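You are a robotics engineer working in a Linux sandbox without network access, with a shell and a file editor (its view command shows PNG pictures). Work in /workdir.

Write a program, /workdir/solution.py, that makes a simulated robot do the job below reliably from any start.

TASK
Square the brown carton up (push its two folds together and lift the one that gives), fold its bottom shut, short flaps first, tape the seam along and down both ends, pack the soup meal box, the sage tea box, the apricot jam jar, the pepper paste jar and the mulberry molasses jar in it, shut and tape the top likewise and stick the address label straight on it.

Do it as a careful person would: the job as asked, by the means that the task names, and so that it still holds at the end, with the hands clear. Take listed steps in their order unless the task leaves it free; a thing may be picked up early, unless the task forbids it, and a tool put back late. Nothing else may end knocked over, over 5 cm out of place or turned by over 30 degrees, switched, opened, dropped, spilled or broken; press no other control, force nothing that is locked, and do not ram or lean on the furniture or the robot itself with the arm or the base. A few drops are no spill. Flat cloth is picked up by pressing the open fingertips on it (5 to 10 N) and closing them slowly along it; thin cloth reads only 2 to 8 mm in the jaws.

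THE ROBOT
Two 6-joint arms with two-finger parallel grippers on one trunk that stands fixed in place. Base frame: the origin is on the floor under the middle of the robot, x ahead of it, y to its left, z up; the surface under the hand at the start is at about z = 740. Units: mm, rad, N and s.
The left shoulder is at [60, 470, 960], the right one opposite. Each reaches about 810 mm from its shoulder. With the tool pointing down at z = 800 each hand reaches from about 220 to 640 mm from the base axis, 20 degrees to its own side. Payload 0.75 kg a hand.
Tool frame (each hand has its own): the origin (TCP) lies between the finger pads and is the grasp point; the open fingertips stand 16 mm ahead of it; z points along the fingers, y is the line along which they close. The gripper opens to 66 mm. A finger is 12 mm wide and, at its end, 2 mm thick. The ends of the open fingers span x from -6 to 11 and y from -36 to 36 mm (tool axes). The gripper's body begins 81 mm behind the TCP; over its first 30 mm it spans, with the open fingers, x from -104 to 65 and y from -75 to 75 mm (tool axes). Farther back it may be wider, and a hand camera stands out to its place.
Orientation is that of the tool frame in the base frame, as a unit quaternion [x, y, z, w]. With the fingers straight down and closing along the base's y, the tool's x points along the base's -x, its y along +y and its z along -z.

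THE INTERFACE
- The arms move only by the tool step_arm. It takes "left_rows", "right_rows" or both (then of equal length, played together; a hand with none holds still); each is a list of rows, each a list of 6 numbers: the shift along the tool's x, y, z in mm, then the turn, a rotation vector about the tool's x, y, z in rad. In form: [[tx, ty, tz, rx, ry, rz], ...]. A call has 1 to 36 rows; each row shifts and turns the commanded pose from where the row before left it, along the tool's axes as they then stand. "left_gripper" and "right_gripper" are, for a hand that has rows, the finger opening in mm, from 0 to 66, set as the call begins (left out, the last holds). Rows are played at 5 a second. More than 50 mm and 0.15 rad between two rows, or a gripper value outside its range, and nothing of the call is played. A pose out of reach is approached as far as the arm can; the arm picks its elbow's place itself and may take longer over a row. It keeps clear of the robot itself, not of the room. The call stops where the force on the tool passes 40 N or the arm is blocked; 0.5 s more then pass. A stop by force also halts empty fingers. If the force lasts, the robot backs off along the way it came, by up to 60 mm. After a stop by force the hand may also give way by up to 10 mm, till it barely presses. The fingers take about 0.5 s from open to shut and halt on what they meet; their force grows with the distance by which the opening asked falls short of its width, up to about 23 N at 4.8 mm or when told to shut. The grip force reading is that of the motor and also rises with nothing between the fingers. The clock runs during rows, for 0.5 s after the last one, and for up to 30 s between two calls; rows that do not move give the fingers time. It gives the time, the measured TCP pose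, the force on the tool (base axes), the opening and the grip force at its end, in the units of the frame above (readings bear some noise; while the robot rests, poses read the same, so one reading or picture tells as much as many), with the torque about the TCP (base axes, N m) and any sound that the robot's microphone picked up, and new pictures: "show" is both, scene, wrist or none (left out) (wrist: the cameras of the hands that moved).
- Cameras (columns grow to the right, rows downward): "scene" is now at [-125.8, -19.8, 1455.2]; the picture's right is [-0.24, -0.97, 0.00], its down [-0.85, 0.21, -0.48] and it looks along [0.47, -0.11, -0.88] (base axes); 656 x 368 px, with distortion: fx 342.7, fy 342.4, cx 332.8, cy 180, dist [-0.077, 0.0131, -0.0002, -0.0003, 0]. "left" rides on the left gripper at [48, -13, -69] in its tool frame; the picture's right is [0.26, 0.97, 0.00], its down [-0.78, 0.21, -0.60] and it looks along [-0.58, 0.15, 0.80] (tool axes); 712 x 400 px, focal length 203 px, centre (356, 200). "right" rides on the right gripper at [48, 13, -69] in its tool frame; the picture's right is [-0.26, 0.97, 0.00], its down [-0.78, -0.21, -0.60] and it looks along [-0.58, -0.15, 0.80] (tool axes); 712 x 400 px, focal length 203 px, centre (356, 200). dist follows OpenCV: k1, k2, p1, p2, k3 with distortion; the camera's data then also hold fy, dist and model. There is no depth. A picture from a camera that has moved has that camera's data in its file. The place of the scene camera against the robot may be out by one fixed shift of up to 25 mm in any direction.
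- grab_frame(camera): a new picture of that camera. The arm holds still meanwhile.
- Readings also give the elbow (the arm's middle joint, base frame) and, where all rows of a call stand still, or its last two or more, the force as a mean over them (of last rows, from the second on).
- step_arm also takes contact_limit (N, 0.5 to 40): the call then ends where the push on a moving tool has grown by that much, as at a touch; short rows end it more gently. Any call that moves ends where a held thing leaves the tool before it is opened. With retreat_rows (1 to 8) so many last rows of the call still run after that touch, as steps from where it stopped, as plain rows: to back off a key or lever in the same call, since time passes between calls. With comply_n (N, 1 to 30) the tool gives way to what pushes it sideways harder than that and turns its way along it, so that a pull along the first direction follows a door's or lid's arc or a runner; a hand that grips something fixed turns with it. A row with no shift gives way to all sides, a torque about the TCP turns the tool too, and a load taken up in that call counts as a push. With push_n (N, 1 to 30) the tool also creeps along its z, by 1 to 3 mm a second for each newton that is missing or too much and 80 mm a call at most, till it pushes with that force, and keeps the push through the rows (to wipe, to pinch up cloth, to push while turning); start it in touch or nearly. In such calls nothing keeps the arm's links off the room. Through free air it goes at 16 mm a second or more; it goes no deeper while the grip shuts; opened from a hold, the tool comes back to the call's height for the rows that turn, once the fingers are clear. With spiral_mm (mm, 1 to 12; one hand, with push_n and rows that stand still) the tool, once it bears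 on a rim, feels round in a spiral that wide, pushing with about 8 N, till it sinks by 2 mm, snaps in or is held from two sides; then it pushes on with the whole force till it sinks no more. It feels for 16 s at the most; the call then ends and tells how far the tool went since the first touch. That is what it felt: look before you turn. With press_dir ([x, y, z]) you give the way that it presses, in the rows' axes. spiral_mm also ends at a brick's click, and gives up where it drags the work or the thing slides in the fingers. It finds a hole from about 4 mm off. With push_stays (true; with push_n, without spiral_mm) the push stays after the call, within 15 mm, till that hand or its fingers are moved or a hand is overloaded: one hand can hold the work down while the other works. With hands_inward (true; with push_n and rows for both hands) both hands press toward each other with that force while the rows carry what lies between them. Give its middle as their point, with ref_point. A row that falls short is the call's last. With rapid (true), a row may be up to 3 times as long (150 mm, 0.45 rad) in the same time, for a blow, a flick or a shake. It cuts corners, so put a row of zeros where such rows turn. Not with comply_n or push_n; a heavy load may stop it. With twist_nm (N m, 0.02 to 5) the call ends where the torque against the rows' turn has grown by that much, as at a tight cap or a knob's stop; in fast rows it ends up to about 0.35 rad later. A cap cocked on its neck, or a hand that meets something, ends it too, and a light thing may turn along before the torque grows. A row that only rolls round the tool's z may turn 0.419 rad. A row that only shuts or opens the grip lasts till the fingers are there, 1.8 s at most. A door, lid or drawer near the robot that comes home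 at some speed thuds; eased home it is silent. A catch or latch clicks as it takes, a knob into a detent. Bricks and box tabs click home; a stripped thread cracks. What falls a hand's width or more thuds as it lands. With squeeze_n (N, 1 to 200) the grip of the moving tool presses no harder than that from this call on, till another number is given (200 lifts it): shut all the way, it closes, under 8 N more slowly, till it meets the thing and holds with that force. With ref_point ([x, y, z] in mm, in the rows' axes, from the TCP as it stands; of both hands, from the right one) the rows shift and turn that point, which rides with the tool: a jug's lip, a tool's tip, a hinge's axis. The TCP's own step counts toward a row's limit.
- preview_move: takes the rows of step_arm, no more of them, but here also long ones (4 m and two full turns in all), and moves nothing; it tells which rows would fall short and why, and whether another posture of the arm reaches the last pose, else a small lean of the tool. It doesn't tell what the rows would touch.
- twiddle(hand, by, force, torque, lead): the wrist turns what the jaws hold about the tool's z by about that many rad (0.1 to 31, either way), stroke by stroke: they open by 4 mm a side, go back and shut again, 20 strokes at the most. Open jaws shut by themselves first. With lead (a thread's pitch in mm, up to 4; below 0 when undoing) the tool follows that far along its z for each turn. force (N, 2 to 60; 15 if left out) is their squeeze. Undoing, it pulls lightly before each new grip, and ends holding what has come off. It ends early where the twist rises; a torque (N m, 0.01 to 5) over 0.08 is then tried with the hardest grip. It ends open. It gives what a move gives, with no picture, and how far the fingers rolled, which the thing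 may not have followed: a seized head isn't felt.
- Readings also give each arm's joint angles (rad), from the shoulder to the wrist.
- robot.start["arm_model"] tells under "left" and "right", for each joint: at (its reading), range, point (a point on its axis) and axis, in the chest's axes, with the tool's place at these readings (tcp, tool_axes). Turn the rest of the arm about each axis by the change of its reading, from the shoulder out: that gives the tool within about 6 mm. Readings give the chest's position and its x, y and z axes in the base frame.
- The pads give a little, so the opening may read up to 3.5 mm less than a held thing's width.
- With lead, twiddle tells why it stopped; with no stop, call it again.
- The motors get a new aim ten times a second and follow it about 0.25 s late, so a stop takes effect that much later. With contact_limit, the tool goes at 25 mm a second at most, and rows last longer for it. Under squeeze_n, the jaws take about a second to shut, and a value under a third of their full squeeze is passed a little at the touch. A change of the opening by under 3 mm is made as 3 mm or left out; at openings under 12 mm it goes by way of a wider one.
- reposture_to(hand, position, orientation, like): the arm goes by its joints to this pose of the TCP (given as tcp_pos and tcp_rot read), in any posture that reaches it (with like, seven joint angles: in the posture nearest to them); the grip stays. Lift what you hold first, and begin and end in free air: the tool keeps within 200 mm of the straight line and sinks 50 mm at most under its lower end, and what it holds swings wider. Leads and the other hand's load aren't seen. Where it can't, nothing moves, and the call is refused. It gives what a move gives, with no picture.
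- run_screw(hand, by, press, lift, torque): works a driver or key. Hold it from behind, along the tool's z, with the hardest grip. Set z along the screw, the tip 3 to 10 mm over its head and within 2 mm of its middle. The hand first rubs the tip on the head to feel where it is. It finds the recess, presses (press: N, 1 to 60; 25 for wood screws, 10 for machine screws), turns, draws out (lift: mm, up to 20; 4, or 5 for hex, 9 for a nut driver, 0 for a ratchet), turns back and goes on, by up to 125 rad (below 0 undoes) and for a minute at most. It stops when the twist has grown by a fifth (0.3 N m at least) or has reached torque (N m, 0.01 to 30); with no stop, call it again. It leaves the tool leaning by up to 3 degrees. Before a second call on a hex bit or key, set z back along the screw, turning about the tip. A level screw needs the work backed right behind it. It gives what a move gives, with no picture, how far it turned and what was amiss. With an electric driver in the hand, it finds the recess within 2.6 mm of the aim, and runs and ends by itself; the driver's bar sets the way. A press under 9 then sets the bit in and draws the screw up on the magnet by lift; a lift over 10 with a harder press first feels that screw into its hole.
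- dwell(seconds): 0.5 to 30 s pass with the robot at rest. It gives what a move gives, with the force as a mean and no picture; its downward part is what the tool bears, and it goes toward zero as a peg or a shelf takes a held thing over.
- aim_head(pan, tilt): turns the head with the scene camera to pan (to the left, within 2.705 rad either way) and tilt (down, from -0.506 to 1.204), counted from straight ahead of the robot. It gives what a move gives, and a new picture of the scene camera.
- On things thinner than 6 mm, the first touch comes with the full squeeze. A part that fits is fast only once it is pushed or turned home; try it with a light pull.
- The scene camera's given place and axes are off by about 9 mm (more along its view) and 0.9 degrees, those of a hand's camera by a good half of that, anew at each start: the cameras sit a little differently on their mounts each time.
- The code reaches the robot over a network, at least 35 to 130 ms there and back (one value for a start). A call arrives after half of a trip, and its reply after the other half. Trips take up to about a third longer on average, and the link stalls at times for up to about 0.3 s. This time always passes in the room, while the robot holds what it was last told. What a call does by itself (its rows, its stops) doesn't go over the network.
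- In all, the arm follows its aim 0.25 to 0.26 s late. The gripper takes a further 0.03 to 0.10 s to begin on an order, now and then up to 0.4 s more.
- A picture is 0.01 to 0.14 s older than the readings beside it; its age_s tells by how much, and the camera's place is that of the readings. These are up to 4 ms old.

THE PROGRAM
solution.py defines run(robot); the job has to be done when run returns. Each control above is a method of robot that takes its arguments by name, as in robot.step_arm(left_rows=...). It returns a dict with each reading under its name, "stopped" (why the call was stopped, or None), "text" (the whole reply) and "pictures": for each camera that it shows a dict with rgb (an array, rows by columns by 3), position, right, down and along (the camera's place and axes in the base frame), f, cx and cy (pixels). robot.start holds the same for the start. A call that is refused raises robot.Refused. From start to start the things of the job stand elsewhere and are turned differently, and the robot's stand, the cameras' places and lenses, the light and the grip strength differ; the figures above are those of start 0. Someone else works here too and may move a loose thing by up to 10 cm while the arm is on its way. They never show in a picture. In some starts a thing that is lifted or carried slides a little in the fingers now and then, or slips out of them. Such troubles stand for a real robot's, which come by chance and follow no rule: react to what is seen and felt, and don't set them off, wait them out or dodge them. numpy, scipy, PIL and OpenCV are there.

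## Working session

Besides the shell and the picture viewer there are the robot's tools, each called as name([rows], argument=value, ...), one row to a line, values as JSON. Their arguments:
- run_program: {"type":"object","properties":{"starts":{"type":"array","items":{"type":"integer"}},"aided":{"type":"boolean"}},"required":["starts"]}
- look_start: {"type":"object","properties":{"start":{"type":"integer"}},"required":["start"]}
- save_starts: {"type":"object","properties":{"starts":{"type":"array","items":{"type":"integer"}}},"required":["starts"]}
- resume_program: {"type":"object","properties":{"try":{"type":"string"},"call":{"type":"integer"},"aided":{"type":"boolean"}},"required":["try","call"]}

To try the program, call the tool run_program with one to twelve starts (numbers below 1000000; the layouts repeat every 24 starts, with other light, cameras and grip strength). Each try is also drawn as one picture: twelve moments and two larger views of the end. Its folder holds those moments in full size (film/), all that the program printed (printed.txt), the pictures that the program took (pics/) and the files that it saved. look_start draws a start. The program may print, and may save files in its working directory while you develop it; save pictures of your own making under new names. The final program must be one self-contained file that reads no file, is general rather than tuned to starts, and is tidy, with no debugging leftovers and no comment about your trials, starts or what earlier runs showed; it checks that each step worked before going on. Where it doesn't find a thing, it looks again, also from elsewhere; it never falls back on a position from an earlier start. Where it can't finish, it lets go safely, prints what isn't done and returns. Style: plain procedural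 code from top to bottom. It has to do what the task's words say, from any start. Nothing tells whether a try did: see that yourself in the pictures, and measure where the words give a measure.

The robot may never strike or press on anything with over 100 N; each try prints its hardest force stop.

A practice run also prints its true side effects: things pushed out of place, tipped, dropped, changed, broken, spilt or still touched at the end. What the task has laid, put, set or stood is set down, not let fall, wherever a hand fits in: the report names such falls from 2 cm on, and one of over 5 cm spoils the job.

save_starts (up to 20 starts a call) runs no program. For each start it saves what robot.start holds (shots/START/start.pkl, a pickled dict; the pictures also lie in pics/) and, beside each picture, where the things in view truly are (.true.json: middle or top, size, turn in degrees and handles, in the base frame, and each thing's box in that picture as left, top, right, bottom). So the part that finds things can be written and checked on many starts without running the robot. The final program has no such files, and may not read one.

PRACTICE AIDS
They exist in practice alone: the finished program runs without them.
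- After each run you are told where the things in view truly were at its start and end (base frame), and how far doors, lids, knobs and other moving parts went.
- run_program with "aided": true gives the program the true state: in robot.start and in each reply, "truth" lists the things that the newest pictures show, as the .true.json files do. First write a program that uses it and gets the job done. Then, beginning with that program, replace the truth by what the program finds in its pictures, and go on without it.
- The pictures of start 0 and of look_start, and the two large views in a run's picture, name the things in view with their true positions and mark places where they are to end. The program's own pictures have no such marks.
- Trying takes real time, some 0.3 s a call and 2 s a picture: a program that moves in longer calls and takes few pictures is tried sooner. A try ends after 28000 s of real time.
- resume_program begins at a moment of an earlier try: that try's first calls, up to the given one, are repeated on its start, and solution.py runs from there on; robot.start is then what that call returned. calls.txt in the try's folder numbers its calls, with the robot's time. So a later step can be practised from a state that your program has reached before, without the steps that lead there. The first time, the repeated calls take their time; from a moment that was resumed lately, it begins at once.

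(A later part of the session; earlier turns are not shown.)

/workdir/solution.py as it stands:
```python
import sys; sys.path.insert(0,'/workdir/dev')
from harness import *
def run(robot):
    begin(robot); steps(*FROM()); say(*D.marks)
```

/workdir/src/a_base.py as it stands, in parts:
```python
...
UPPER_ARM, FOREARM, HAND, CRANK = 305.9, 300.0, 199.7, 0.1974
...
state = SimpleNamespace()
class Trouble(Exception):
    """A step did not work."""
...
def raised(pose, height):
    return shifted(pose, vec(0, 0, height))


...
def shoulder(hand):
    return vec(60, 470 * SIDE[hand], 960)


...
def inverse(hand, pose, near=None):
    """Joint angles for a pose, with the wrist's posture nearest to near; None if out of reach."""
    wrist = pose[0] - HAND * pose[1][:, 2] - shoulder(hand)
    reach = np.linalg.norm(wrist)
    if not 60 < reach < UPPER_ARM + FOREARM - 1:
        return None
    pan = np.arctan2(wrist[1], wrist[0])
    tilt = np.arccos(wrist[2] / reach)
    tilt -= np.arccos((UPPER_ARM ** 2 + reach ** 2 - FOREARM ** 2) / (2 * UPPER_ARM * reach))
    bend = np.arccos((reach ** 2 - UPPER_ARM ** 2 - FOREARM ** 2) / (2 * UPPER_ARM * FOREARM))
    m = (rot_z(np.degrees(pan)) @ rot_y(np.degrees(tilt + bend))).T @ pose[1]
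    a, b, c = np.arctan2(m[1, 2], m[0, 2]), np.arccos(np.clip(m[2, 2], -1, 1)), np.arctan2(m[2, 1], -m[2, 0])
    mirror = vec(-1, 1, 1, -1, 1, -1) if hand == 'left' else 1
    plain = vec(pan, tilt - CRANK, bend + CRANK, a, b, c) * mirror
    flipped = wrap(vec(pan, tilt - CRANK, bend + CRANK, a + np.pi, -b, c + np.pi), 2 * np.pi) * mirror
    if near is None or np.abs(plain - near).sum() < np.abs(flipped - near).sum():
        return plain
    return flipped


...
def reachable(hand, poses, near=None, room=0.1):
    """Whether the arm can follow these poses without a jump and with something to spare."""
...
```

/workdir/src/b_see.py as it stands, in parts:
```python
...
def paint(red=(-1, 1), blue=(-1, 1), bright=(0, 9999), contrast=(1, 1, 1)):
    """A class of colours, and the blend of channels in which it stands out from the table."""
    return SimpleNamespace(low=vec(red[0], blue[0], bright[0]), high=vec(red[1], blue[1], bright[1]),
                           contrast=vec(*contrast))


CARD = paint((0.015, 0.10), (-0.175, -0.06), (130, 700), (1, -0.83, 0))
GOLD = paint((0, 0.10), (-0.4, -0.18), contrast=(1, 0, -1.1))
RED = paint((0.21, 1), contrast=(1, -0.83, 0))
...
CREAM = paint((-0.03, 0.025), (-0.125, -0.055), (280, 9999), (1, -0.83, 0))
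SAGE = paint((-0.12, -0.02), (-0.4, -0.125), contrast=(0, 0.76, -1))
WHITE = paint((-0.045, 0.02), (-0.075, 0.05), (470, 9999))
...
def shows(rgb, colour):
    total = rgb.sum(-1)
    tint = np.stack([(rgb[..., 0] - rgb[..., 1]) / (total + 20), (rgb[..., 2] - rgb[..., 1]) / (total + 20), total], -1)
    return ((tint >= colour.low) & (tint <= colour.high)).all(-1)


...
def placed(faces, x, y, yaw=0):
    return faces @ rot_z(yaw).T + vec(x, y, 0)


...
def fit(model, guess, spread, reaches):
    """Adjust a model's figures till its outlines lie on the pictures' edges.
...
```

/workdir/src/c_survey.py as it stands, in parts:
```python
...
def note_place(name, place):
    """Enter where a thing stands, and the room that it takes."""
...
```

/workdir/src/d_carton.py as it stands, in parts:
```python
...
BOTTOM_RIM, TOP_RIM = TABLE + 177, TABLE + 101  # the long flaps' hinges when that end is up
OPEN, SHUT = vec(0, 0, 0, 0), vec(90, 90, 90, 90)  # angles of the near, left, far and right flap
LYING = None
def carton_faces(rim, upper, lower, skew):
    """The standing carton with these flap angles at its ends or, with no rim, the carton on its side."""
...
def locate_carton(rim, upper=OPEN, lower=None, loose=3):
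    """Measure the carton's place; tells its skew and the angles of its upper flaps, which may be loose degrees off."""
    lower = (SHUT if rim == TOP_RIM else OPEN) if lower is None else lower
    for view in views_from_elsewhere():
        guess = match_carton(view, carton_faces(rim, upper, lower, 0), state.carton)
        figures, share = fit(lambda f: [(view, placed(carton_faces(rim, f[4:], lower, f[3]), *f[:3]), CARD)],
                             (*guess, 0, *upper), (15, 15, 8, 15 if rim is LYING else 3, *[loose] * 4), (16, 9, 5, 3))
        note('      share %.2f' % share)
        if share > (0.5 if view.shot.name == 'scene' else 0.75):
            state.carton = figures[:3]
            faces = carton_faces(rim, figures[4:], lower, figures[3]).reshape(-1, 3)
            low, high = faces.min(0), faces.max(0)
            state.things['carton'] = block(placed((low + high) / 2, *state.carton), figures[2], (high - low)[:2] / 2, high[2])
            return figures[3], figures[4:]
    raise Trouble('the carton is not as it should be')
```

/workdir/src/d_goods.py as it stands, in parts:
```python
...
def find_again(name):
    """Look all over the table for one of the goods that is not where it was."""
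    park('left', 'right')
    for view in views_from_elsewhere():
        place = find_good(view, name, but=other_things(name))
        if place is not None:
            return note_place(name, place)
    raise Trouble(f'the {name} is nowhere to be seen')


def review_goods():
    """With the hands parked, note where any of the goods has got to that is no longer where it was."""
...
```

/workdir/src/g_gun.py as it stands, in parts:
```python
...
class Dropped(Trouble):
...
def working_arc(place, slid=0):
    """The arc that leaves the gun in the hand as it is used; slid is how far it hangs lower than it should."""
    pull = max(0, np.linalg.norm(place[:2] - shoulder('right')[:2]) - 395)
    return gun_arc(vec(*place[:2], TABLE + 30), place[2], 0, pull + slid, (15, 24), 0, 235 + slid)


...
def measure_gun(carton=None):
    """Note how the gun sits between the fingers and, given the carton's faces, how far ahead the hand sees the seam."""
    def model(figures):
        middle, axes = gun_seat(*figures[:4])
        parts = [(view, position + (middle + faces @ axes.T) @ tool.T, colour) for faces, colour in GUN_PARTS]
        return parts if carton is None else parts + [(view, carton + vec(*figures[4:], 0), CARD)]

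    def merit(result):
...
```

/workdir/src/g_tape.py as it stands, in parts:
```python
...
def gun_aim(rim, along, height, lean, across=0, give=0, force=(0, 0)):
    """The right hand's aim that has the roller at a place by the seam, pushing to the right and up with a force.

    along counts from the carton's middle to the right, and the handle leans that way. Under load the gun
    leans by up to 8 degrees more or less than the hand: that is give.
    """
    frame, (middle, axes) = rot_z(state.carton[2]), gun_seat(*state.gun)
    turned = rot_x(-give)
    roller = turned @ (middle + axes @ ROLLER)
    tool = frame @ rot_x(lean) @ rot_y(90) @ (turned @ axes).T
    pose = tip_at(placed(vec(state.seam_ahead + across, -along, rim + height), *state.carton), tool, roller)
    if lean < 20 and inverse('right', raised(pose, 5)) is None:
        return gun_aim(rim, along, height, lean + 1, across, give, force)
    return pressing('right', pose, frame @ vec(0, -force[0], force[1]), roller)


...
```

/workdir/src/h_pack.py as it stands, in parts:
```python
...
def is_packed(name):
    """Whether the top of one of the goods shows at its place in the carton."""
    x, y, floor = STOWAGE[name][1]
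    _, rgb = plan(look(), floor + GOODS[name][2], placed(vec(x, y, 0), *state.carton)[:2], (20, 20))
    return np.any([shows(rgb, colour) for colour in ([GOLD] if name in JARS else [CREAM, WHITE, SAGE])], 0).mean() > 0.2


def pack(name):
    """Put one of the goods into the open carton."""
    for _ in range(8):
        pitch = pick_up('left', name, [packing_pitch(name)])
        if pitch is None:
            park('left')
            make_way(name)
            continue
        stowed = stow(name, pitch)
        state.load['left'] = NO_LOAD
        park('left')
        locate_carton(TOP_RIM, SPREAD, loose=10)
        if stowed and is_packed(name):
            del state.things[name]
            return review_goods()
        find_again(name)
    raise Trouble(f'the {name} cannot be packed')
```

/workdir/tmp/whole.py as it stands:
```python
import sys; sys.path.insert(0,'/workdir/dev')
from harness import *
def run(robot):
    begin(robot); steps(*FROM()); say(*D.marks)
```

```bash
cd /workdir && python3 - <<'E'
import re
def sub(f,a,b):
    s=open(f).read(); assert s.count(a)==1,(f,a,s.count(a)); open(f,'w').write(s.replace(a,b))
sub('src/a_base.py','''    """Joint angles for a pose, with the wrist's posture nearest to near; None if out of reach."""''',
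 '''    """Joint angles for a pose, with the wrist's posture nearest to near; None if well out of reach."""''')
sub('src/a_base.py','''    if not 60 < reach < UPPER_ARM + FOREARM - 1:
        return None
    pan = np.arctan2(wrist[1], wrist[0])
    tilt = np.arccos(wrist[2] / reach)
''','''    if not 60 < reach < UPPER_ARM + FOREARM + 14:
        return None
    pan, tilt = np.arctan2(wrist[1], wrist[0]), np.arccos(wrist[2] / reach)
    reach = min(reach, UPPER_ARM + FOREARM - 1.5)
''')
sub('src/g_tape.py',"if lean < 20 and inverse('right', raised(pose, 5)) is None:","if lean < 20 and not reachable('right', [raised(pose, 5)], room=0):")
sub('src/g_gun.py',"shoulder('right')[:2]) - 395)","shoulder('right')[:2]) - 370)")
sub('src/b_see.py',"GOLD = paint(","CARD_IN_ANY_LIGHT = paint((0, 0.16), (-0.22, -0.06), (80, 900), (1, -0.83, 0))\nPALE = paint((-0.06, 0.035), (-0.125, 0.05), (200, 9999))\nGOLD = paint(")
sub('src/d_carton.py','''        figures, share = fit(lambda f: [(view, placed(carton_faces(rim, f[4:], lower, f[3]), *f[:3]), CARD)],
                             (*guess, 0, *upper), (15, 15, 8, 15 if rim is LYING else 3, *[loose] * 4), (16, 9, 5, 3))
''','''        figures, share = max((fit(model, (*guess, 0, *upper), (15, 15, 8, 15 if rim is LYING else 3, *[loose] * 4), reaches)
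                              for reaches in ((16, 9, 5, 3), (7, 5, 3))), key=lambda result: result[1])
''')
sub('src/d_carton.py','''    lower = (SHUT if rim == TOP_RIM else OPEN) if lower is None else lower
''','''    def model(figures):
        return [(view, placed(carton_faces(rim, figures[4:], lower, figures[3]), *figures[:3]), CARD_IN_ANY_LIGHT)]

    lower = (SHUT if rim == TOP_RIM else OPEN) if lower is None else lower
''')
sub('src/h_pack.py','''    return np.any([shows(rgb, colour) for colour in ([GOLD] if name in JARS else [CREAM, WHITE, SAGE])], 0).mean() > 0.2''',
'''    return (shows(rgb, GOLD) if name in JARS else shows(rgb, PALE) | shows(rgb, SAGE)).mean() > 0.1''')
sub('src/h_pack.py','''        if stowed and is_packed(name):
            del state.things[name]
            return review_goods()
        find_again(name)
''','''        if stowed and (is_packed(name) or not find_again(name)):
            del state.things[name]
            return review_goods()
''')
sub('src/d_goods.py','''    """Look all over the table for one of the goods that is not where it was."""''','''    """Look all over the table for one of the goods that is not where it was; tells if it is there."""''')
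sub('src/d_goods.py','''            return note_place(name, place)
    raise Trouble(f'the {name} is nowhere to be seen')''','''            note_place(name, place)
            return True
    return False''')
E
grep -n "find_again\|inverse(" src/*.py | grep -v "^src/a_base"; sed -n 112,255p src/d_goods.py
```

```text
src/c_survey.py:175:            joints, points = inverse(hand, pose), hull(pose)
src/d_goods.py:19:    joints = inverse(hand, pose)
src/d_goods.py:47:def find_again(name):
src/d_goods.py:98:            find_again(name)
src/d_goods.py:182:            find_again(name)
src/d_goods.py:211:        find_again(name)
src/g_gun.py:195:        ends = [inverse('right', raised(arc[-1], 40)) for arc in (up, down)]
src/h_pack.py:49:        if stowed and (is_packed(name) or not find_again(name)):
                state.load[hand] = 1.5 if name in JARS else 0.5, (0, 0, 0)
                return pitch
            set_grip(hand, 66)
        go(hand, backed(pose, 100), step=20)
    raise Trouble(f'the {name} cannot be picked up')


def carry(hand, name, pose):
    """Take what the hand holds to just above a pose, no higher than need be; tells if it is still held."""
    start, joints = pose_now(hand), joints_now(hand)
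    load = circle(28, -50) if name in JARS else circle(48, -20)
    turn = wrap(heading(pose[1][:, 1]) - heading(start[1][:, 1]))
    for first, height, whole in itertools.product((220, 80), range(30, 220, 15), (turn, turn - 360 * np.sign(turn))):
        way = [(vec(*(start[0] + part * (pose[0] - start[0]))[:2], start[0][2] + min(height, first + 300 * part)),
                rot_z(part * whole) @ start[1]) for part in np.linspace(0, 1, 25)]
        way[-1] = way[-1][0], pose[1]
        if (way[-1][0][2] > pose[0][2] + 25 and reachable(hand, way, joints, 0.03)
                and min(clearance(np.vstack([hull(step, 52), step[0] + load]), [name]) for step in way) > 10):
            go(hand, way, step=25)
            return is_holding(hand, name)
    raise Trouble(f'there is no way to carry the {name}')


def set_down(hand, pose):
    """Lower what the hand holds to a pose, let go and withdraw."""
    go(hand, raised(pose, 24), step=15)
    settle(hand)
    go(hand, raised(pose, 16), step=4)
    go(hand, raised(pose, -2), step=4, contact_limit=8)
    state.load[hand] = NO_LOAD
    set_grip(hand, 62)
    go(hand, raised(state.aim[hand], 75), step=15)


def elbow_room(name, place, things):
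    """How far one of the goods would stand from these things and from the table's edges."""
    width, length, _ = GOODS[name]
    ring = placed(np.array([(x * width / 2, y * length / 2, 0) for x in (-1, 0, 1) for y in (-1, -0.5, 0, 0.5, 1)]), *place)
    return min(place[0] - state.table_front - 25, state.table_left - 45 - place[1], *(beside(ring, thing).min() for thing in things))


def parking_place(hand, name, pitch, xs, ys):
    """x, y and the hand's yaw at a place, far left if it can be, where one of the goods is easy to put and to take."""
    things = other_things(name) + [block(state.places[box], state.places[box][2], (62, 15), 0)
                                   for box in BOXES if box != name and box in state.things]
    best = -5, *state.places[name][:2], heading(pose_now(hand)[1][:, 1]) - 90
    for x, y in sorted(itertools.product(xs, ys), key=lambda spot: -SIDE[hand] * spot[1] - 0.3 * spot[0]):
        for yaw in (-90, -60, -30, 0, -120, 30, -150, 60, 180, 90):
            room = elbow_room(name, (x, y, yaw + 90), things)
            if room > max(6, best[0]):
                pose = holding_pose(name, x, y, TABLE, yaw, pitch)
                later = packing_merit(name, x, y, yaw) if hand == 'left' else merit('left', name, pose) + 10
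                best = max(best, (min(merit(hand, name, pose), max(later, 0), room), x, y, yaw))
        if best[0] > 14:
            break
    return best[1:]


def shift_good(hand, name):
    """Move one of the goods out of the way: the left hand to the left, the right hand to where the left can take it."""
    pitch = pick_up(hand, name, PITCHES)
    if pitch is not None:
        area = ((range(260, 581 if name in JARS else 521, 20), np.arange(state.table_left - 62, 212, -15)) if hand == 'left'
                else (range(280, 501, 20), range(-40, 201, 20)))
        x, y, yaw = parking_place(hand, name, pitch, *area)
        pose = holding_pose(name, x, y, TABLE, yaw, pitch)
        if carry(hand, name, pose):
            set_down(hand, pose)
            note_place(name, (x, y, yaw + 90))
        else:
            find_again(name)


def drag_box(name):
    """Draw a box that the jaws cannot get round to a freer place, with the fingertips on its top; tells if there is one."""
    def ease(shift):
        state.places[name] = place + shift
        rooms = [elbow_room(name, place + part * shift, other_things(name)) for part in np.linspace(0, 1, 9)]
        return best_grasp('left', name, PITCHES)[0] if min(rooms) > min(rooms[0], 8) - 2 else -100

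    def way(axes):
        return [tip_at(vec(*(place + part * shift)[:2], TABLE + GOODS[name][2]), axes) for part in (0, 0.3, 0.6, 1)]

    def room(axes):
        if not reachable('left', way(axes) + [raised(way(axes)[0], 100)]):
            return -100
        return min(20, *(clearance(hull(pose, 0), [name]) for pose in way(axes)))

    place = state.places[name]
    shift = max((length * rot_z(angle)[:, 0] for length in (45, 90) for angle in range(0, 360, 30)), key=ease)
    axes = max((facing(yaw, pitch) for pitch in (10, 30, 50) for yaw in (-30, -60, 0, -90, 30, -120, 60)), key=room)
    hopeless = ease(shift) < -3 or room(axes) < 0
    state.places[name] = place
    if hopeless:
        return False
    travel('left', raised(way(axes)[0], 100))
    set_grip('left', 66)
    place = close_look('left', name)
    if place is None:
        find_again(name)
        return True
    go('left', raised(way(axes)[0], 60), grip=0, step=12)
    height = touch_down('left', way(axes)[0])
    go('left', [pressing('left', raised(pose, height), 2 * unit(shift) + vec(0, 0, -5)) for pose in way(axes)], step=8)
    go('left', [raised(pose_now('left'), height) for height in (10, 90)], step=12)
    note_place(name, place + shift)
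    return True


def make_way(name, stuck=()):
    """Move one of the goods to a better place or, if it cannot be moved, the neighbour that hems it in."""
    def gain(other):
        thing = state.things.pop(other)
        worth = best_grasp('left', name, PITCHES)[0]
        state.things[other] = thing
        return worth - 0.05 * np.linalg.norm((state.places[other] - state.places[name])[:2])

    hands = ['left'] if 'carton' in state.things else SIDE
    hand = next((hand for hand in hands if best_grasp(hand, name, PITCHES)[0] > -3), None)
    others = [other for other in GOODS if other in state.things and other not in (name, *stuck)]
    if hand:
        shift_good(hand, name)
    elif not (name in BOXES and drag_box(name)) and others:
        return make_way(max(others, key=gain), (name, *stuck))
    park(hand or 'left')
    review_goods()


def clear_goods():
    """Move the goods out of the way of the work on the carton, to where the left hand can take them."""
    for _ in range(14):
        astray = [name for name in GOODS if state.places[name][1] < 208]
        hemmed = [name for name in GOODS if max(packing_merit(name, *state.places[name][:2], yaw) for yaw in grasp_yaws(name)) < 2]
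        if not astray + hemmed:
            break
        was = dict(state.places)
        make_way(max(astray or hemmed[:1], key=lambda name: best_grasp('left', name, PITCHES)[0]))
        if not astray and all(np.abs(state.places[name] - was[name]).max() < 10 for name in GOODS):
            break
    if astray:
        raise Trouble('the goods cannot be moved out of the way')
```

```bash
cd /workdir && python3 dev/lint.py && sed -n 163,215p src/c_survey.py && cp tmp/whole.py solution.py
```

```text
unused []
state never set set() | long lines 4 | size 96932 lines 2084
    jars[1:] = sorted(jars[1:], key=lambda place: heading(jar_tint(view, place)))
    for name, place in zip(reversed(JARS), jars):
        note_place(name, place)


def viewpoints(hand, target, count):
    """Postures that show the target to a hand's camera and differ as much as they can."""
    choices = []
    for x, y, z, up in itertools.product(range(230, 500, 60), range(-560, 261, 80), (930, 1000, 1070), range(0, 360, 45)):
        distance = np.linalg.norm(vec(x, y, z) - target)
        if distance < min(2 * (z - TABLE), 420 + 40 * SIDE[hand]):
            pose = looking(hand, vec(x, y, z), target, rot_z(up)[:, 0])
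            joints, points = inverse(hand, pose), hull(pose)
            if (joint_room(joints) > 0.25 and joints[4] > 0.4 and abs(joints[3]) < 1.5
                    and points[:, 2].min() > TABLE + 140 and 150 < points[:, 0].min() and points[:, 0].max() < 560):
                choices.append(joints)
    chosen = choices[:1]
    while len(chosen) < count:
        gaps = np.linalg.norm((np.array(choices)[:, None] - chosen) * vec(2, 2, 2, 1.5, 2, 0.7), axis=2)
        chosen.append(choices[gaps.min(1).argmax()])
    return sorted(chosen, key=lambda joints: joints[5])


def calibrate():
    """Work out how the arms' readings and the cameras' given places are off, from views of the flat carton."""
    for view in views_from_elsewhere():
        place = find_flat_carton(view)
        if place is None:
            continue
        shots = [view.shot]
        for hand in SIDE:
            for joints in viewpoints(hand, placed(vec(0, -75, TABLE), *place), 7):
                travel(hand, forward(hand, joints))
                shots.append(look(hand).shot)
            park(hand)
        if fit_errors(shots, place):
            state.aim = {hand: pose_now(hand) for hand in SIDE}
            return
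    raise Trouble('the flat carton is nowhere to be seen')


def fit_errors(shots, place):
    """Adjust the joints' zeros and the cameras' mounts till all pictures show the flat carton in one place; tells if they do."""
    def model(figures):
        state.errors = dict(zip(('scene', 'left', 'right'), np.split(figures[3:], (7, 19))))
        return [(camera(shot), placed(FLAT, *figures[:3]), CARD) for shot in shots]

    arm = (0.02, 0.015, 0.015, 0.05, 0.035, 0.035, 4, 4, 5, 0.006, 0.006, 0.006)
    figures, share = fit(model, (*place, *np.zeros(31)), (25, 25, 3, 10, 10, 12, 0.01, 0.01, 0.01, 0.015, *arm, *arm),
                         (36, 20, 10, 5, 3, 3))
    note('calibration', share)
    model(figures * (share > 0.6))
    return share > 0.6
```

run_program(starts=[74,77,79,80,81,82,83], aided=true)

```text
start 74: the program ran to its end; ended at 1233 s after 618 calls; force stops 0; side effects: none; picture: runs/170_start74/film.png
truly, at the start (base frame, mm): soup meal box middle [467.0, 75.0, 754.0], turned 82.0 degrees; brown carton inside top [423.0, -200.0, 818.0], turned -61.0 degrees; sage tea box middle [364.0, 56.0, 753.0], turned 161.0 degrees; apricot jam jar middle [447.0, 167.0, 770.0], turned -81.0 degrees; pepper paste jar middle [564.0, 270.0, 770.0], turned 8.0 degrees; mulberry molasses jar middle [408.0, 289.0, 770.0], turned -156.0 degrees; address label middle [646.0, 110.0, 815.0], turned -62.0 degrees; brown carton left bottom flap middle [371.0, -189.0, 748.0], turned to 0.0 degrees (shut 90.0, open 0.0); brown carton left wall middle [445.0, -147.0, 748.0], turned to 2.0 degrees (shut 90.0, open 0.0); brown carton front bottom flap middle [385.0, -221.0, 742.0], turned to 0.0 degrees (shut 90.0, open 0.0); brown carton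 left top flap middle [519.0, -106.0, 748.0], turned to 0.0 degrees (shut 90.0, open 0.0); brown carton front top flap middle [540.0, -135.0, 742.0], turned to 0.0 degrees (shut 90.0, open 0.0); brown carton back bottom flap middle [458.0, -352.0, 751.0], turned to 0.0 degrees (shut 90.0, open 0.0); brown carton back wall middle [535.0, -309.0, 751.0], turned to 178.0 degrees (shut 90.0, open 0.0); brown carton back top flap middle [613.0, -266.0, 751.0], turned to 0.0 degrees (shut 90.0, open 0.0)
truly, at the end (base frame, mm): brown carton middle [449.0, -143.0, 792.0], turned -90.0 degrees; address label middle [401.0, -137.0, 845.0], turned 180.0 degrees; brown carton right top flap middle [372.0, -217.0, 839.0], turned to 90.0 degrees (shut 90.0, open 0.0); brown carton right wall middle [372.0, -255.0, 792.0], turned to 89.7 degrees (shut 90.0, open 0.0); red tape gun middle [526.0, -507.0, 769.0], turned 10.0 degrees
truly, parts that move: brown carton left bottom flap turns from 90 (shut) to 0 (open) degrees: 0 at the start, 0 to 109.7 on the way, 89.7 at the end; brown carton left wall turns from 90 (shut) to 0 (open) degrees: 2 at the start, 2 to 135 on the way, 89.7 at the end; brown carton front bottom flap turns from 90 (shut) to 0 (open) degrees: 0 at the start, 0 to 90.3 on the way, 90.1 at the end; brown carton left top flap turns from 90 (shut) to 0 (open) degrees: 0 at the start, -105 to 109.7 on the way, 90 at the end; brown carton front top flap turns from 90 (shut) to 0 (open) degrees: 0 at the start, -100.3 to 90.3 on the way, 90.3 at the end; brown carton back bottom flap turns from 90 (shut) to 0 (open) degrees: 0 at the start, -16.4 to 90.3 on the way, 90.1 at the end; brown carton back wall turns from 90 (shut) to 0 (open) degrees: 178 at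 the start, 45 to 178 on the way, 90.3 at the end; brown carton back top flap turns from 90 (shut) to 0 (open) degrees: 0 at the start, -97.1 to 90.3 on the way, 90.3 at the end
#459 fold_short_flaps.both l[ 330 -100  863] F[-2  2  1] w25 r[ 330 -266  860] F[1 0 1] w26 STOP stopped in row 3 (left hand): the held thing left the tool; the comman
get_ready 3 calibrate 48 survey 49 clear_goods 99 square_up 158 stand_bottom_up 170 fold_shut 212 tape 278 turn_over 296 stand_top_up 308 spread_flaps 330 pack 349 pack 369 pack 389 pack 408 pack 429 slide_carton 436 fold_shut 489 tape 555 stick_label 615

start 77: the program ran to its end; ended at 1293 s after 649 calls; force stops 0; side effects: none; picture: runs/170_start77/film.png
truly, at the start (base frame, mm): brown carton middle [517.0, -196.0, 742.0], turned -84.0 degrees; soup meal box middle [491.0, 46.0, 754.0], turned 113.0 degrees; brown carton inside top [472.0, -200.0, 818.0], turned -84.0 degrees; sage tea box middle [484.0, 156.0, 753.0], turned 14.0 degrees; apricot jam jar middle [357.0, -8.0, 770.0], turned -111.0 degrees; pepper paste jar middle [350.0, 102.0, 770.0], turned -80.0 degrees; mulberry molasses jar middle [326.0, 181.0, 770.0], turned 20.0 degrees; address label middle [595.0, 32.0, 815.0], turned -95.0 degrees; brown carton left bottom flap middle [429.0, -169.0, 748.0], turned to 0.0 degrees (shut 90.0, open 0.0); brown carton front bottom flap middle [428.0, -205.0, 742.0], turned to 0.0 degrees (shut 90.0, open 0.0); brown carton left wall middle [513.0, -161.0, 748.0], turned to 2.0 degrees (shut 90.0, open 0.0); brown carton back bottom flap middle [443.0, -354.0, 751.0], turned to 0.0 degrees (shut 90.0, open 0.0); label feeder middle [621.0, 30.0, 777.0], turned -95.0 degrees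; brown carton left top flap middle [598.0, -152.0, 748.0], turned to 0.0 degrees (shut 90.0, open 0.0); brown carton back wall middle [532.0, -345.0, 751.0], turned to 178.0 degrees (shut 90.0, open 0.0); brown carton front top flap middle [605.0, -187.0, 742.0], turned to 0.0 degrees (shut 90.0, open 0.0)
truly, at the end (base frame, mm): brown carton middle [424.0, -173.0, 792.0], turned -90.0 degrees; address label middle [378.0, -167.0, 845.0], turned 180.0 degrees; brown carton right top flap middle [347.0, -247.0, 839.0], turned to 90.0 degrees (shut 90.0, open 0.0); brown carton right wall middle [347.0, -285.0, 792.0], turned to 90.0 degrees (shut 90.0, open 0.0); red tape gun middle [472.0, -556.0, 769.0], turned 10.0 degrees; brown carton back top flap middle [308.0, -173.0, 843.0], turned to 90.3 degrees (shut 90.0, open 0.0)
truly, parts that move: brown carton left bottom flap turns from 90 (shut) to 0 (open) degrees: 0 at the start, 0 to 109.2 on the way, 89.7 at the end; brown carton front bottom flap turns from 90 (shut) to 0 (open) degrees: 0 at the start, 0 to 90.3 on the way, 90 at the end; brown carton left wall turns from 90 (shut) to 0 (open) degrees: 2 at the start, 2 to 135.1 on the way, 90 at the end; brown carton back bottom flap turns from 90 (shut) to 0 (open) degrees: 0 at the start, -16.5 to 90.3 on the way, 90 at the end; brown carton left top flap turns from 90 (shut) to 0 (open) degrees: 0 at the start, -103.7 to 109.5 on the way, 90 at the end; brown carton back wall turns from 90 (shut) to 0 (open) degrees: 178 at the start, 45 to 178 on the way, 90 at the end; brown carton front top flap turns from 90 (shut) to 0 (open) degrees: 0 at the start, -97.9 to 90.3 on the way, 90.3 at the end; brown carton back top flap turns from 90 (shut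) to 0 (open) degrees: 0 at the start, -95.8 to 90.3 on the way, 90.3 at the end
#221 fold_short_flaps.both l[ 310 -114  941] F[-1  1  2] w36 r[ 313 -276  941] F[-2 -3  3] w36 STOP stopped in row 5 (right hand): the held thing left the tool; the comma
#499 fold_short_flaps.both l[307 -99 861] F[-2  4  2] w25 r[ 307 -264  860] F[ 0 -1  3] w25 STOP stopped in row 3 (left hand): the held thing left the tool; the comman
get_ready 3 calibrate 50 survey 51 clear_goods 147 square_up 199 stand_bottom_up 211 fold_shut 253 tape 319 turn_over 337 stand_top_up 349 spread_flaps 371 pack 391 pack 411 pack 430 pack 449 pack 469 slide_carton 476 fold_shut 529 tape 595 stick_label 646

start 79: the program ran to its end; ended at 1332 s after 679 calls; force stops 0; side effects: none; picture: runs/170_start79/film.png
truly, at the start (base frame, mm): brown carton middle [405.0, -257.0, 742.0], turned -93.0 degrees; soup meal box middle [417.0, 26.0, 754.0], turned -80.0 degrees; brown carton inside top [361.0, -255.0, 818.0], turned -93.0 degrees; sage tea box middle [335.0, 161.0, 753.0], turned -154.0 degrees; apricot jam jar middle [384.0, -52.0, 770.0], turned 5.0 degrees; pepper paste jar middle [283.0, 47.0, 770.0], turned -65.0 degrees; mulberry molasses jar middle [481.0, 150.0, 770.0], turned 138.0 degrees; address label middle [530.0, -17.0, 815.0], turned -97.0 degrees; brown carton left bottom flap middle [322.0, -218.0, 748.0], turned to 0.0 degrees (shut 90.0, open 0.0); brown carton front bottom flap middle [317.0, -253.0, 742.0], turned to 0.0 degrees (shut 90.0, open 0.0); brown carton left wall middle [407.0, -222.0, 748.0], turned to 2.0 degrees (shut 90.0, open 0.0); label feeder middle [556.0, -20.0, 777.0], turned -97.0 degrees; brown carton back bottom flap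 middle [310.0, -403.0, 751.0], turned to 0.0 degrees (shut 90.0, open 0.0); brown carton left top flap middle [492.0, -226.0, 748.0], turned to 0.0 degrees (shut 90.0, open 0.0); brown carton back wall middle [398.0, -407.0, 751.0], turned to 178.0 degrees (shut 90.0, open 0.0); brown carton front top flap middle [494.0, -262.0, 742.0], turned to 0.0 degrees (shut 90.0, open 0.0)
truly, at the end (base frame, mm): brown carton middle [425.0, -178.0, 792.0], turned -89.0 degrees; address label middle [376.0, -173.0, 845.0], turned -179.0 degrees; red tape gun middle [421.0, -607.0, 769.0], turned 10.0 degrees; brown carton right top flap middle [350.0, -253.0, 839.0], turned to 90.0 degrees (shut 90.0, open 0.0); brown carton right wall middle [350.0, -291.0, 792.0], turned to 90.0 degrees (shut 90.0, open 0.0); brown carton back top flap middle [310.0, -180.0, 843.0], turned to 90.3 degrees (shut 90.0, open 0.0)
truly, parts that move: brown carton left bottom flap turns from 90 (shut) to 0 (open) degrees: 0 at the start, 0 to 105.1 on the way, 89.7 at the end; brown carton front bottom flap turns from 90 (shut) to 0 (open) degrees: 0 at the start, -0.4 to 90.3 on the way, 90 at the end; brown carton left wall turns from 90 (shut) to 0 (open) degrees: 2 at the start, 2 to 135.1 on the way, 90 at the end; brown carton back bottom flap turns from 90 (shut) to 0 (open) degrees: 0 at the start, -16.1 to 90.3 on the way, 90 at the end; brown carton left top flap turns from 90 (shut) to 0 (open) degrees: 0 at the start, -104.5 to 107.1 on the way, 90 at the end; brown carton back wall turns from 90 (shut) to 0 (open) degrees: 178 at the start, 45 to 178 on the way, 90 at the end; brown carton front top flap turns from 90 (shut) to 0 (open) degrees: 0 at the start, -98.6 to 90.3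 on the way, 90.2 at the end; brown carton back top flap turns from 90 (shut) to 0 (open) degrees: 0 at the start, -94.7 to 90.3 on the way, 90.3 at the end
#235 fold_short_flaps.both l[ 303 -115  940] F[2 0 2] w37 r[ 308 -277  942] F[ 0 -2  3] w35 STOP stopped in row 4 (right hand): the held thing left the tool; the comma
#240 fold_shut.leave_short_flap r[ 313 -278  940] F[ 0 -2  7] w38 STOP stopped in row 1 (left hand): the held thing left the tool; the comman
#530 fold_short_flaps.both l[307 -97 860] F[0 3 2] w24 r[ 306 -263  860] F[ 0 -1  2] w25 STOP stopped in row 4 (right hand): the held thing left the tool; the comma
get_ready 3 calibrate 48 survey 49 clear_goods 142 square_up 213 stand_bottom_up 225 fold_shut 268 tape 334 turn_over 352 stand_top_up 364 spread_flaps 386 pack 405 pack 424 pack 444 pack 463 pack 500 slide_carton 507 fold_shut 560 tape 626 stick_label 676

start 80: the program ran to its end; ended at 1237 s after 618 calls; force stops 0; side effects: none; picture: runs/170_start80/film.png
truly, at the start (base frame, mm): brown carton middle [360.0, -129.0, 742.0], turned -84.0 degrees; soup meal box middle [443.0, 84.0, 754.0], turned -20.0 degrees; brown carton inside top [316.0, -134.0, 818.0], turned -84.0 degrees; sage tea box middle [349.0, 209.0, 753.0], turned -149.0 degrees; apricot jam jar middle [327.0, 105.0, 770.0], turned 175.0 degrees; pepper paste jar middle [574.0, 201.0, 770.0], turned -75.0 degrees; mulberry molasses jar middle [446.0, 263.0, 770.0], turned 148.0 degrees; address label middle [551.0, 75.0, 815.0], turned -78.0 degrees; brown carton left bottom flap middle [272.0, -103.0, 748.0], turned to 0.0 degrees (shut 90.0, open 0.0); brown carton left wall middle [357.0, -94.0, 748.0], turned to 2.0 degrees (shut 90.0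, open 0.0); brown carton front bottom flap middle [272.0, -138.0, 742.0], turned to 0.0 degrees (shut 90.0, open 0.0); brown carton left top flap middle [442.0, -86.0, 748.0], turned to 0.0 degrees (shut 90.0, open 0.0); brown carton front top flap middle [449.0, -121.0, 742.0], turned to 0.0 degrees (shut 90.0, open 0.0); brown carton back bottom flap middle [287.0, -287.0, 751.0], turned to 0.0 degrees (shut 90.0, open 0.0); brown carton back wall middle [375.0, -279.0, 751.0], turned to 178.0 degrees (shut 90.0, open 0.0); label feeder middle [576.0, 80.0, 777.0], turned -78.0 degrees
truly, at the end (base frame, mm): brown carton middle [428.0, -158.0, 792.0], turned -87.0 degrees; address label middle [381.0, -156.0, 845.0], turned -176.0 degrees; brown carton right top flap middle [355.0, -237.0, 839.0], turned to 90.0 degrees (shut 90.0, open 0.0); brown carton right wall middle [357.0, -275.0, 792.0], turned to 89.4 degrees (shut 90.0, open 0.0); red tape gun middle [470.0, -503.0, 769.0], turned 9.0 degrees; brown carton back top flap middle [313.0, -166.0, 843.0], turned to 90.3 degrees (shut 90.0, open 0.0)
truly, parts that move: brown carton left bottom flap turns from 90 (shut) to 0 (open) degrees: 0 at the start, 0 to 109.4 on the way, 89.7 at the end; brown carton left wall turns from 90 (shut) to 0 (open) degrees: 2 at the start, 2 to 135.1 on the way, 89.4 at the end; brown carton front bottom flap turns from 90 (shut) to 0 (open) degrees: 0 at the start, -0.5 to 90.3 on the way, 90 at the end; brown carton left top flap turns from 90 (shut) to 0 (open) degrees: 0 at the start, -103.2 to 109.6 on the way, 90 at the end; brown carton front top flap turns from 90 (shut) to 0 (open) degrees: 0 at the start, -100.8 to 90.3 on the way, 90.3 at the end; brown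 carton back bottom flap turns from 90 (shut) to 0 (open) degrees: 0 at the start, -17.1 to 90.3 on the way, 90 at the end; brown carton back wall turns from 90 (shut) to 0 (open) degrees: 178 at the start, 45 to 178 on the way, 90.6 at the end; brown carton back top flap turns from 90 (shut) to 0 (open) degrees: 0 at the start, -95.4 to 90.3 on the way, 90.3 at the end
#193 fold_short_flaps.both l[ 314 -109  935] F[-1  2  2] w25 r[ 318 -276  936] F[-3 -1  2] w26 STOP stopped in row 4 (left hand): the held thing left the tool; the comman
#470 fold_short_flaps.both l[308 -97 862] F[0 1 1] w26 r[ 306 -263  862] F[ 0 -2  1] w25 STOP stopped in row 3 (right hand): the held thing left the tool; the comma
get_ready 3 calibrate 48 survey 49 clear_goods 129 square_up 169 stand_bottom_up 181 fold_shut 223 tape 290 turn_over 308 stand_top_up 320 spread_flaps 342 pack 361 pack 381 pack 400 pack 420 pack 440 slide_carton 447 fold_shut 500 tape 566 stick_label 616

start 81: the program ran to its end; ended at 1227 s after 613 calls; force stops 0; side effects: none; picture: runs/170_start81/film.png
truly, at the start (base frame, mm): brown carton middle [445.0, -75.0, 742.0], turned -90.0 degrees; soup meal box middle [422.0, 96.0, 754.0], turned 0.0 degrees; brown carton inside top [400.0, -75.0, 818.0], turned -90.0 degrees; sage tea box middle [455.0, 210.0, 753.0], turned -90.0 degrees; apricot jam jar middle [349.0, 120.0, 770.0], turned 83.0 degrees; pepper paste jar middle [490.0, 285.0, 770.0], turned 82.0 degrees; mulberry molasses jar middle [343.0, 239.0, 770.0], turned -113.0 degrees; address label middle [570.0, 135.0, 815.0], turned -90.0 degrees; brown carton left bottom flap middle [360.0, -40.0, 748.0], turned to 0.0 degrees (shut 90.0, open 0.0); brown carton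 front bottom flap middle [356.0, -75.0, 742.0], turned to 0.0 degrees (shut 90.0, open 0.0); brown carton back bottom flap middle [356.0, -225.0, 751.0], turned to 0.0 degrees (shut 90.0, open 0.0); label feeder middle [596.0, 135.0, 777.0], turned -90.0 degrees; brown carton left wall middle [445.0, -40.0, 748.0], turned to 2.0 degrees (shut 90.0, open 0.0); brown carton back wall middle [445.0, -225.0, 751.0], turned to 178.0 degrees (shut 90.0, open 0.0); brown carton left top flap middle [530.0, -40.0, 748.0], turned to 0.0 degrees (shut 90.0, open 0.0); brown carton front top flap middle [534.0, -75.0, 742.0], turned to 0.0 degrees (shut 90.0, open 0.0)
truly, at the end (base frame, mm): brown carton middle [433.0, -177.0, 792.0], turned -91.0 degrees; address label middle [388.0, -174.0, 845.0], turned 180.0 degrees; brown carton right top flap middle [356.0, -251.0, 839.0], turned to 90.0 degrees (shut 90.0, open 0.0); brown carton right wall middle [355.0, -289.0, 792.0], turned to 89.6 degrees (shut 90.0, open 0.0); red tape gun middle [472.0, -456.0, 769.0], turned 10.0 degrees; brown carton back top flap middle [318.0, -177.0, 843.0], turned to 90.3 degrees (shut 90.0, open 0.0)
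truly, parts that move: brown carton left bottom flap turns from 90 (shut) to 0 (open) degrees: 0 at the start, 0 to 103.3 on the way, 89.7 at the end; brown carton front bottom flap turns from 90 (shut) to 0 (open) degrees: 0 at the start, 0 to 90.3 on the way, 90 at the end; brown carton back bottom flap turns from 90 (shut) to 0 (open) degrees: 0 at the start, -16.3 to 90.3 on the way, 90 at the end; brown carton left wall turns from 90 (shut) to 0 (open) degrees: 2 at the start, 2 to 135 on the way, 89.6 at the end; brown carton back wall turns from 90 (shut) to 0 (open) degrees: 178 at the start, 45 to 178 on the way, 90.4 at the end; brown carton left top flap turns from 90 (shut) to 0 (open) degrees: 0 at the start, -103.6 to 107.2 on the way, 90 at the end; brown carton front top flap turns from 90 (shut) to 0 (open) degrees: 0 at the start, -98.7 to 90.3 on the way, 90.3 at the end; brown carton back top flap turns from 90 (shut) to 0 (open) degrees: 0 at the start, -95.1 to 90.3 on the way, 90.3 at the end
#177 fold_short_flaps.both l[ 312 -117  934] F[1 2 1] w26 r[ 318 -283  938] F[-2 -3  3] w26 STOP stopped in row 4 (right hand): the held thing left the tool; the comma
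#393 stow.carry l[494 287 897] F[0 0 0] w0 STOP stopped in row 5 (left hand): the held thing left the tool; the comman
#466 fold_short_flaps.both l[319 -96 858] F[-1  3  2] w25 r[ 319 -262  861] F[-1 -2  1] w25 STOP stopped in row 3 (right hand): the held thing left the tool; the comma
get_ready 3 calibrate 48 survey 49 clear_goods 113 square_up 153 stand_bottom_up 165 fold_shut 207 tape 274 turn_over 292 stand_top_up 304 spread_flaps 326 pack 345 pack 364 pack 383 pack 414 pack 436 slide_carton 443 fold_shut 496 tape 562 stick_label 610

start 82: the program ran to its end; ended at 1233 s after 633 calls; force stops 0; side effects: none; picture: runs/170_start82/film.png
truly, at the start (base frame, mm): soup meal box middle [477.0, 59.0, 754.0], turned 40.0 degrees; brown carton inside top [336.0, -194.0, 818.0], turned -94.0 degrees; sage tea box middle [525.0, 180.0, 753.0], turned 80.0 degrees; apricot jam jar middle [367.0, 8.0, 770.0], turned -179.0 degrees; pepper paste jar middle [310.0, 116.0, 770.0], turned 78.0 degrees; mulberry molasses jar middle [322.0, 264.0, 770.0], turned -172.0 degrees; address label middle [603.0, 50.0, 815.0], turned -117.0 degrees; brown carton left wall middle [383.0, -162.0, 748.0], turned to 2.0 degrees (shut 90.0, open 0.0); brown carton left bottom flap middle [298.0, -156.0, 748.0], turned to 0.0 degrees (shut 90.0, open 0.0); brown carton front bottom flap middle [291.0, -190.0, 742.0], turned to 0.0 degrees (shut 90.0, open 0.0); brown carton left top flap middle [467.0, -168.0, 748.0], turned to 0.0 degrees (shut 90.0, open 0.0); brown carton front top flap middle [469.0, -203.0, 742.0], turned to 0.0 degrees (shut 90.0, open 0.0); brown carton back wall middle [369.0, -346.0, 751.0], turned to 178.0 degrees (shut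 90.0, open 0.0); brown carton back bottom flap middle [280.0, -340.0, 751.0], turned to 0.0 degrees (shut 90.0, open 0.0); brown carton back top flap middle [458.0, -353.0, 751.0], turned to 0.0 degrees (shut 90.0, open 0.0); label feeder middle [626.0, 38.0, 777.0], turned -117.0 degrees
truly, at the end (base frame, mm): brown carton middle [430.0, -176.0, 792.0], turned -88.0 degrees; address label middle [381.0, -176.0, 845.0], turned -179.0 degrees; brown carton right top flap middle [356.0, -251.0, 839.0], turned to 90.0 degrees (shut 90.0, open 0.0); brown carton right wall middle [357.0, -289.0, 792.0], turned to 90.1 degrees (shut 90.0, open 0.0); red tape gun middle [466.0, -557.0, 769.0], turned 10.0 degrees; brown carton back top flap middle [315.0, -179.0, 843.0], turned to 90.3 degrees (shut 90.0, open 0.0)
truly, parts that move: brown carton left wall turns from 90 (shut) to 0 (open) degrees: 2 at the start, 2 to 135.1 on the way, 90.1 at the end; brown carton left bottom flap turns from 90 (shut) to 0 (open) degrees: 0 at the start, 0 to 109.5 on the way, 89.7 at the end; brown carton front bottom flap turns from 90 (shut) to 0 (open) degrees: 0 at the start, 0 to 90.3 on the way, 90 at the end; brown carton left top flap turns from 90 (shut) to 0 (open) degrees: 0 at the start, -103 to 109.3 on the way, 90 at the end; brown carton front top flap turns from 90 (shut) to 0 (open) degrees: 0 at the start, -100.8 to 90.3 on the way, 90.3 at the end; brown carton back wall turns from 90 (shut) to 0 (open) degrees: 178 at the start, 45 to 178 on the way, 89.9 at the end; brown carton back bottom flap turns from 90 (shut) to 0 (open) degrees: 0 at the start, -17.4 to 90.3 on the way, 90 at the end; brown carton back top flap turns from 90 (shut) to 0 (open)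 degrees: 0 at the start, -96.6 to 90.3 on the way, 90.3 at the end
#196 fold_short_flaps.both l[ 308 -110  937] F[-2  4  1] w26 r[ 311 -276  937] F[ 0 -2  1] w27 STOP stopped in row 3 (left hand): the held thing left the tool; the comman
#479 fold_short_flaps.both l[310 -99 861] F[-2  3 -1] w24 r[ 310 -264  862] F[0 0 2] w26 STOP stopped in row 4 (left hand): the held thing left the tool; the comman
get_ready 3 calibrate 48 survey 49 clear_goods 127 square_up 172 stand_bottom_up 184 fold_shut 226 tape 297 turn_over 315 stand_top_up 327 spread_flaps 349 pack 370 pack 391 pack 410 pack 429 pack 449 slide_carton 456 fold_shut 509 tape 577 stick_label 631

start 83: the program ran to its end; ended at 1241 s after 596 calls; force stops 0; side effects: none; picture: runs/170_start83/film.png
truly, at the start (base frame, mm): brown carton middle [320.0, -176.0, 742.0], turned -88.0 degrees; soup meal box middle [420.0, 26.0, 754.0], turned -98.0 degrees; brown carton inside top [276.0, -177.0, 818.0], turned -88.0 degrees; sage tea box middle [310.0, 174.0, 753.0], turned 0.0 degrees; apricot jam jar middle [442.0, 292.0, 770.0], turned 111.0 degrees; pepper paste jar middle [297.0, 272.0, 770.0], turned -96.0 degrees; mulberry molasses jar middle [291.0, 52.0, 770.0], turned -47.0 degrees; address label middle [541.0, 67.0, 815.0], turned -92.0 degrees; brown carton left wall middle [319.0, -140.0, 748.0], turned to 2.0 degrees (shut 90.0, open 0.0); brown carton left top flap middle [404.0, -138.0, 748.0], turned to 0.0 degrees (shut 90.0, open 0.0); brown carton left bottom flap middle [234.0, -143.0, 748.0], turned to 0.0 degrees (shut 90.0, open 0.0); brown carton front top flap middle [409.0, -173.0, 742.0], turned to 0.0 degrees (shut 90.0, open 0.0); brown carton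 front bottom flap middle [232.0, -178.0, 742.0], turned to 0.0 degrees (shut 90.0, open 0.0); brown carton back wall middle [325.0, -325.0, 751.0], turned to 178.0 degrees (shut 90.0, open 0.0); brown carton back top flap middle [414.0, -322.0, 751.0], turned to 0.0 degrees (shut 90.0, open 0.0); brown carton back bottom flap middle [237.0, -328.0, 751.0], turned to 0.0 degrees (shut 90.0, open 0.0)
truly, at the end (base frame, mm): brown carton middle [435.0, -178.0, 792.0], turned -88.0 degrees; address label middle [387.0, -179.0, 845.0], turned -179.0 degrees; red tape gun middle [412.0, -509.0, 769.0], turned 8.0 degrees; brown carton right top flap middle [361.0, -255.0, 839.0], turned to 90.0 degrees (shut 90.0, open 0.0); brown carton right wall middle [362.0, -293.0, 792.0], turned to 89.8 degrees (shut 90.0, open 0.0); brown carton back top flap middle [320.0, -182.0, 843.0], turned to 90.3 degrees (shut 90.0, open 0.0)
truly, parts that move: brown carton left wall turns from 90 (shut) to 0 (open) degrees: 2 at the start, 2 to 135.1 on the way, 89.8 at the end; brown carton left top flap turns from 90 (shut) to 0 (open) degrees: 0 at the start, -104.6 to 109.2 on the way, 90 at the end; brown carton left bottom flap turns from 90 (shut) to 0 (open) degrees: 0 at the start, 0 to 109.2 on the way, 89.7 at the end; brown carton front top flap turns from 90 (shut) to 0 (open) degrees: 0 at the start, -99.8 to 90.3 on the way, 90.3 at the end; brown carton front bottom flap turns from 90 (shut) to 0 (open) degrees: 0 at the start, -0.1 to 90.3 on the way, 90 at the end; brown carton back wall turns from 90 (shut) to 0 (open) degrees: 178 at the start, 45 to 178 on the way, 90.2 at the end; brown carton back top flap turns from 90 (shut) to 0 (open) degrees: 0 at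 the start, -95.8 to 90.3 on the way, 90.3 at the end; brown carton back bottom flap turns from 90 (shut) to 0 (open) degrees: 0 at the start, -15.8 to 90.3 on the way, 90 at the end
#163 fold_short_flaps.both l[ 313 -112  940] F[-2  4  2] w36 r[ 311 -276  943] F[-1 -2  2] w35 STOP stopped in row 3 (right hand): the held thing left the tool; the comma
#166 fold_short_flaps.both l[ 315 -112  935] F[-3  4  1] w26 r[ 312 -278  936] F[ 0 -2  2] w27 STOP stopped in row 4 (left hand): the held thing left the tool; the comman
#449 fold_short_flaps.both l[311 -99 861] F[-2  4  2] w25 r[ 308 -264  861] F[-1  0  1] w25 STOP stopped in row 3 (left hand): the held thing left the tool; the comman
get_ready 3 calibrate 48 survey 49 clear_goods 98 square_up 141 stand_bottom_up 153 fold_shut 196 tape 264 turn_over 282 stand_top_up 294 spread_flaps 316 pack 336 pack 355 pack 376 pack 397 pack 419 slide_carton 426 fold_shut 479 tape 545 stick_label 593
```

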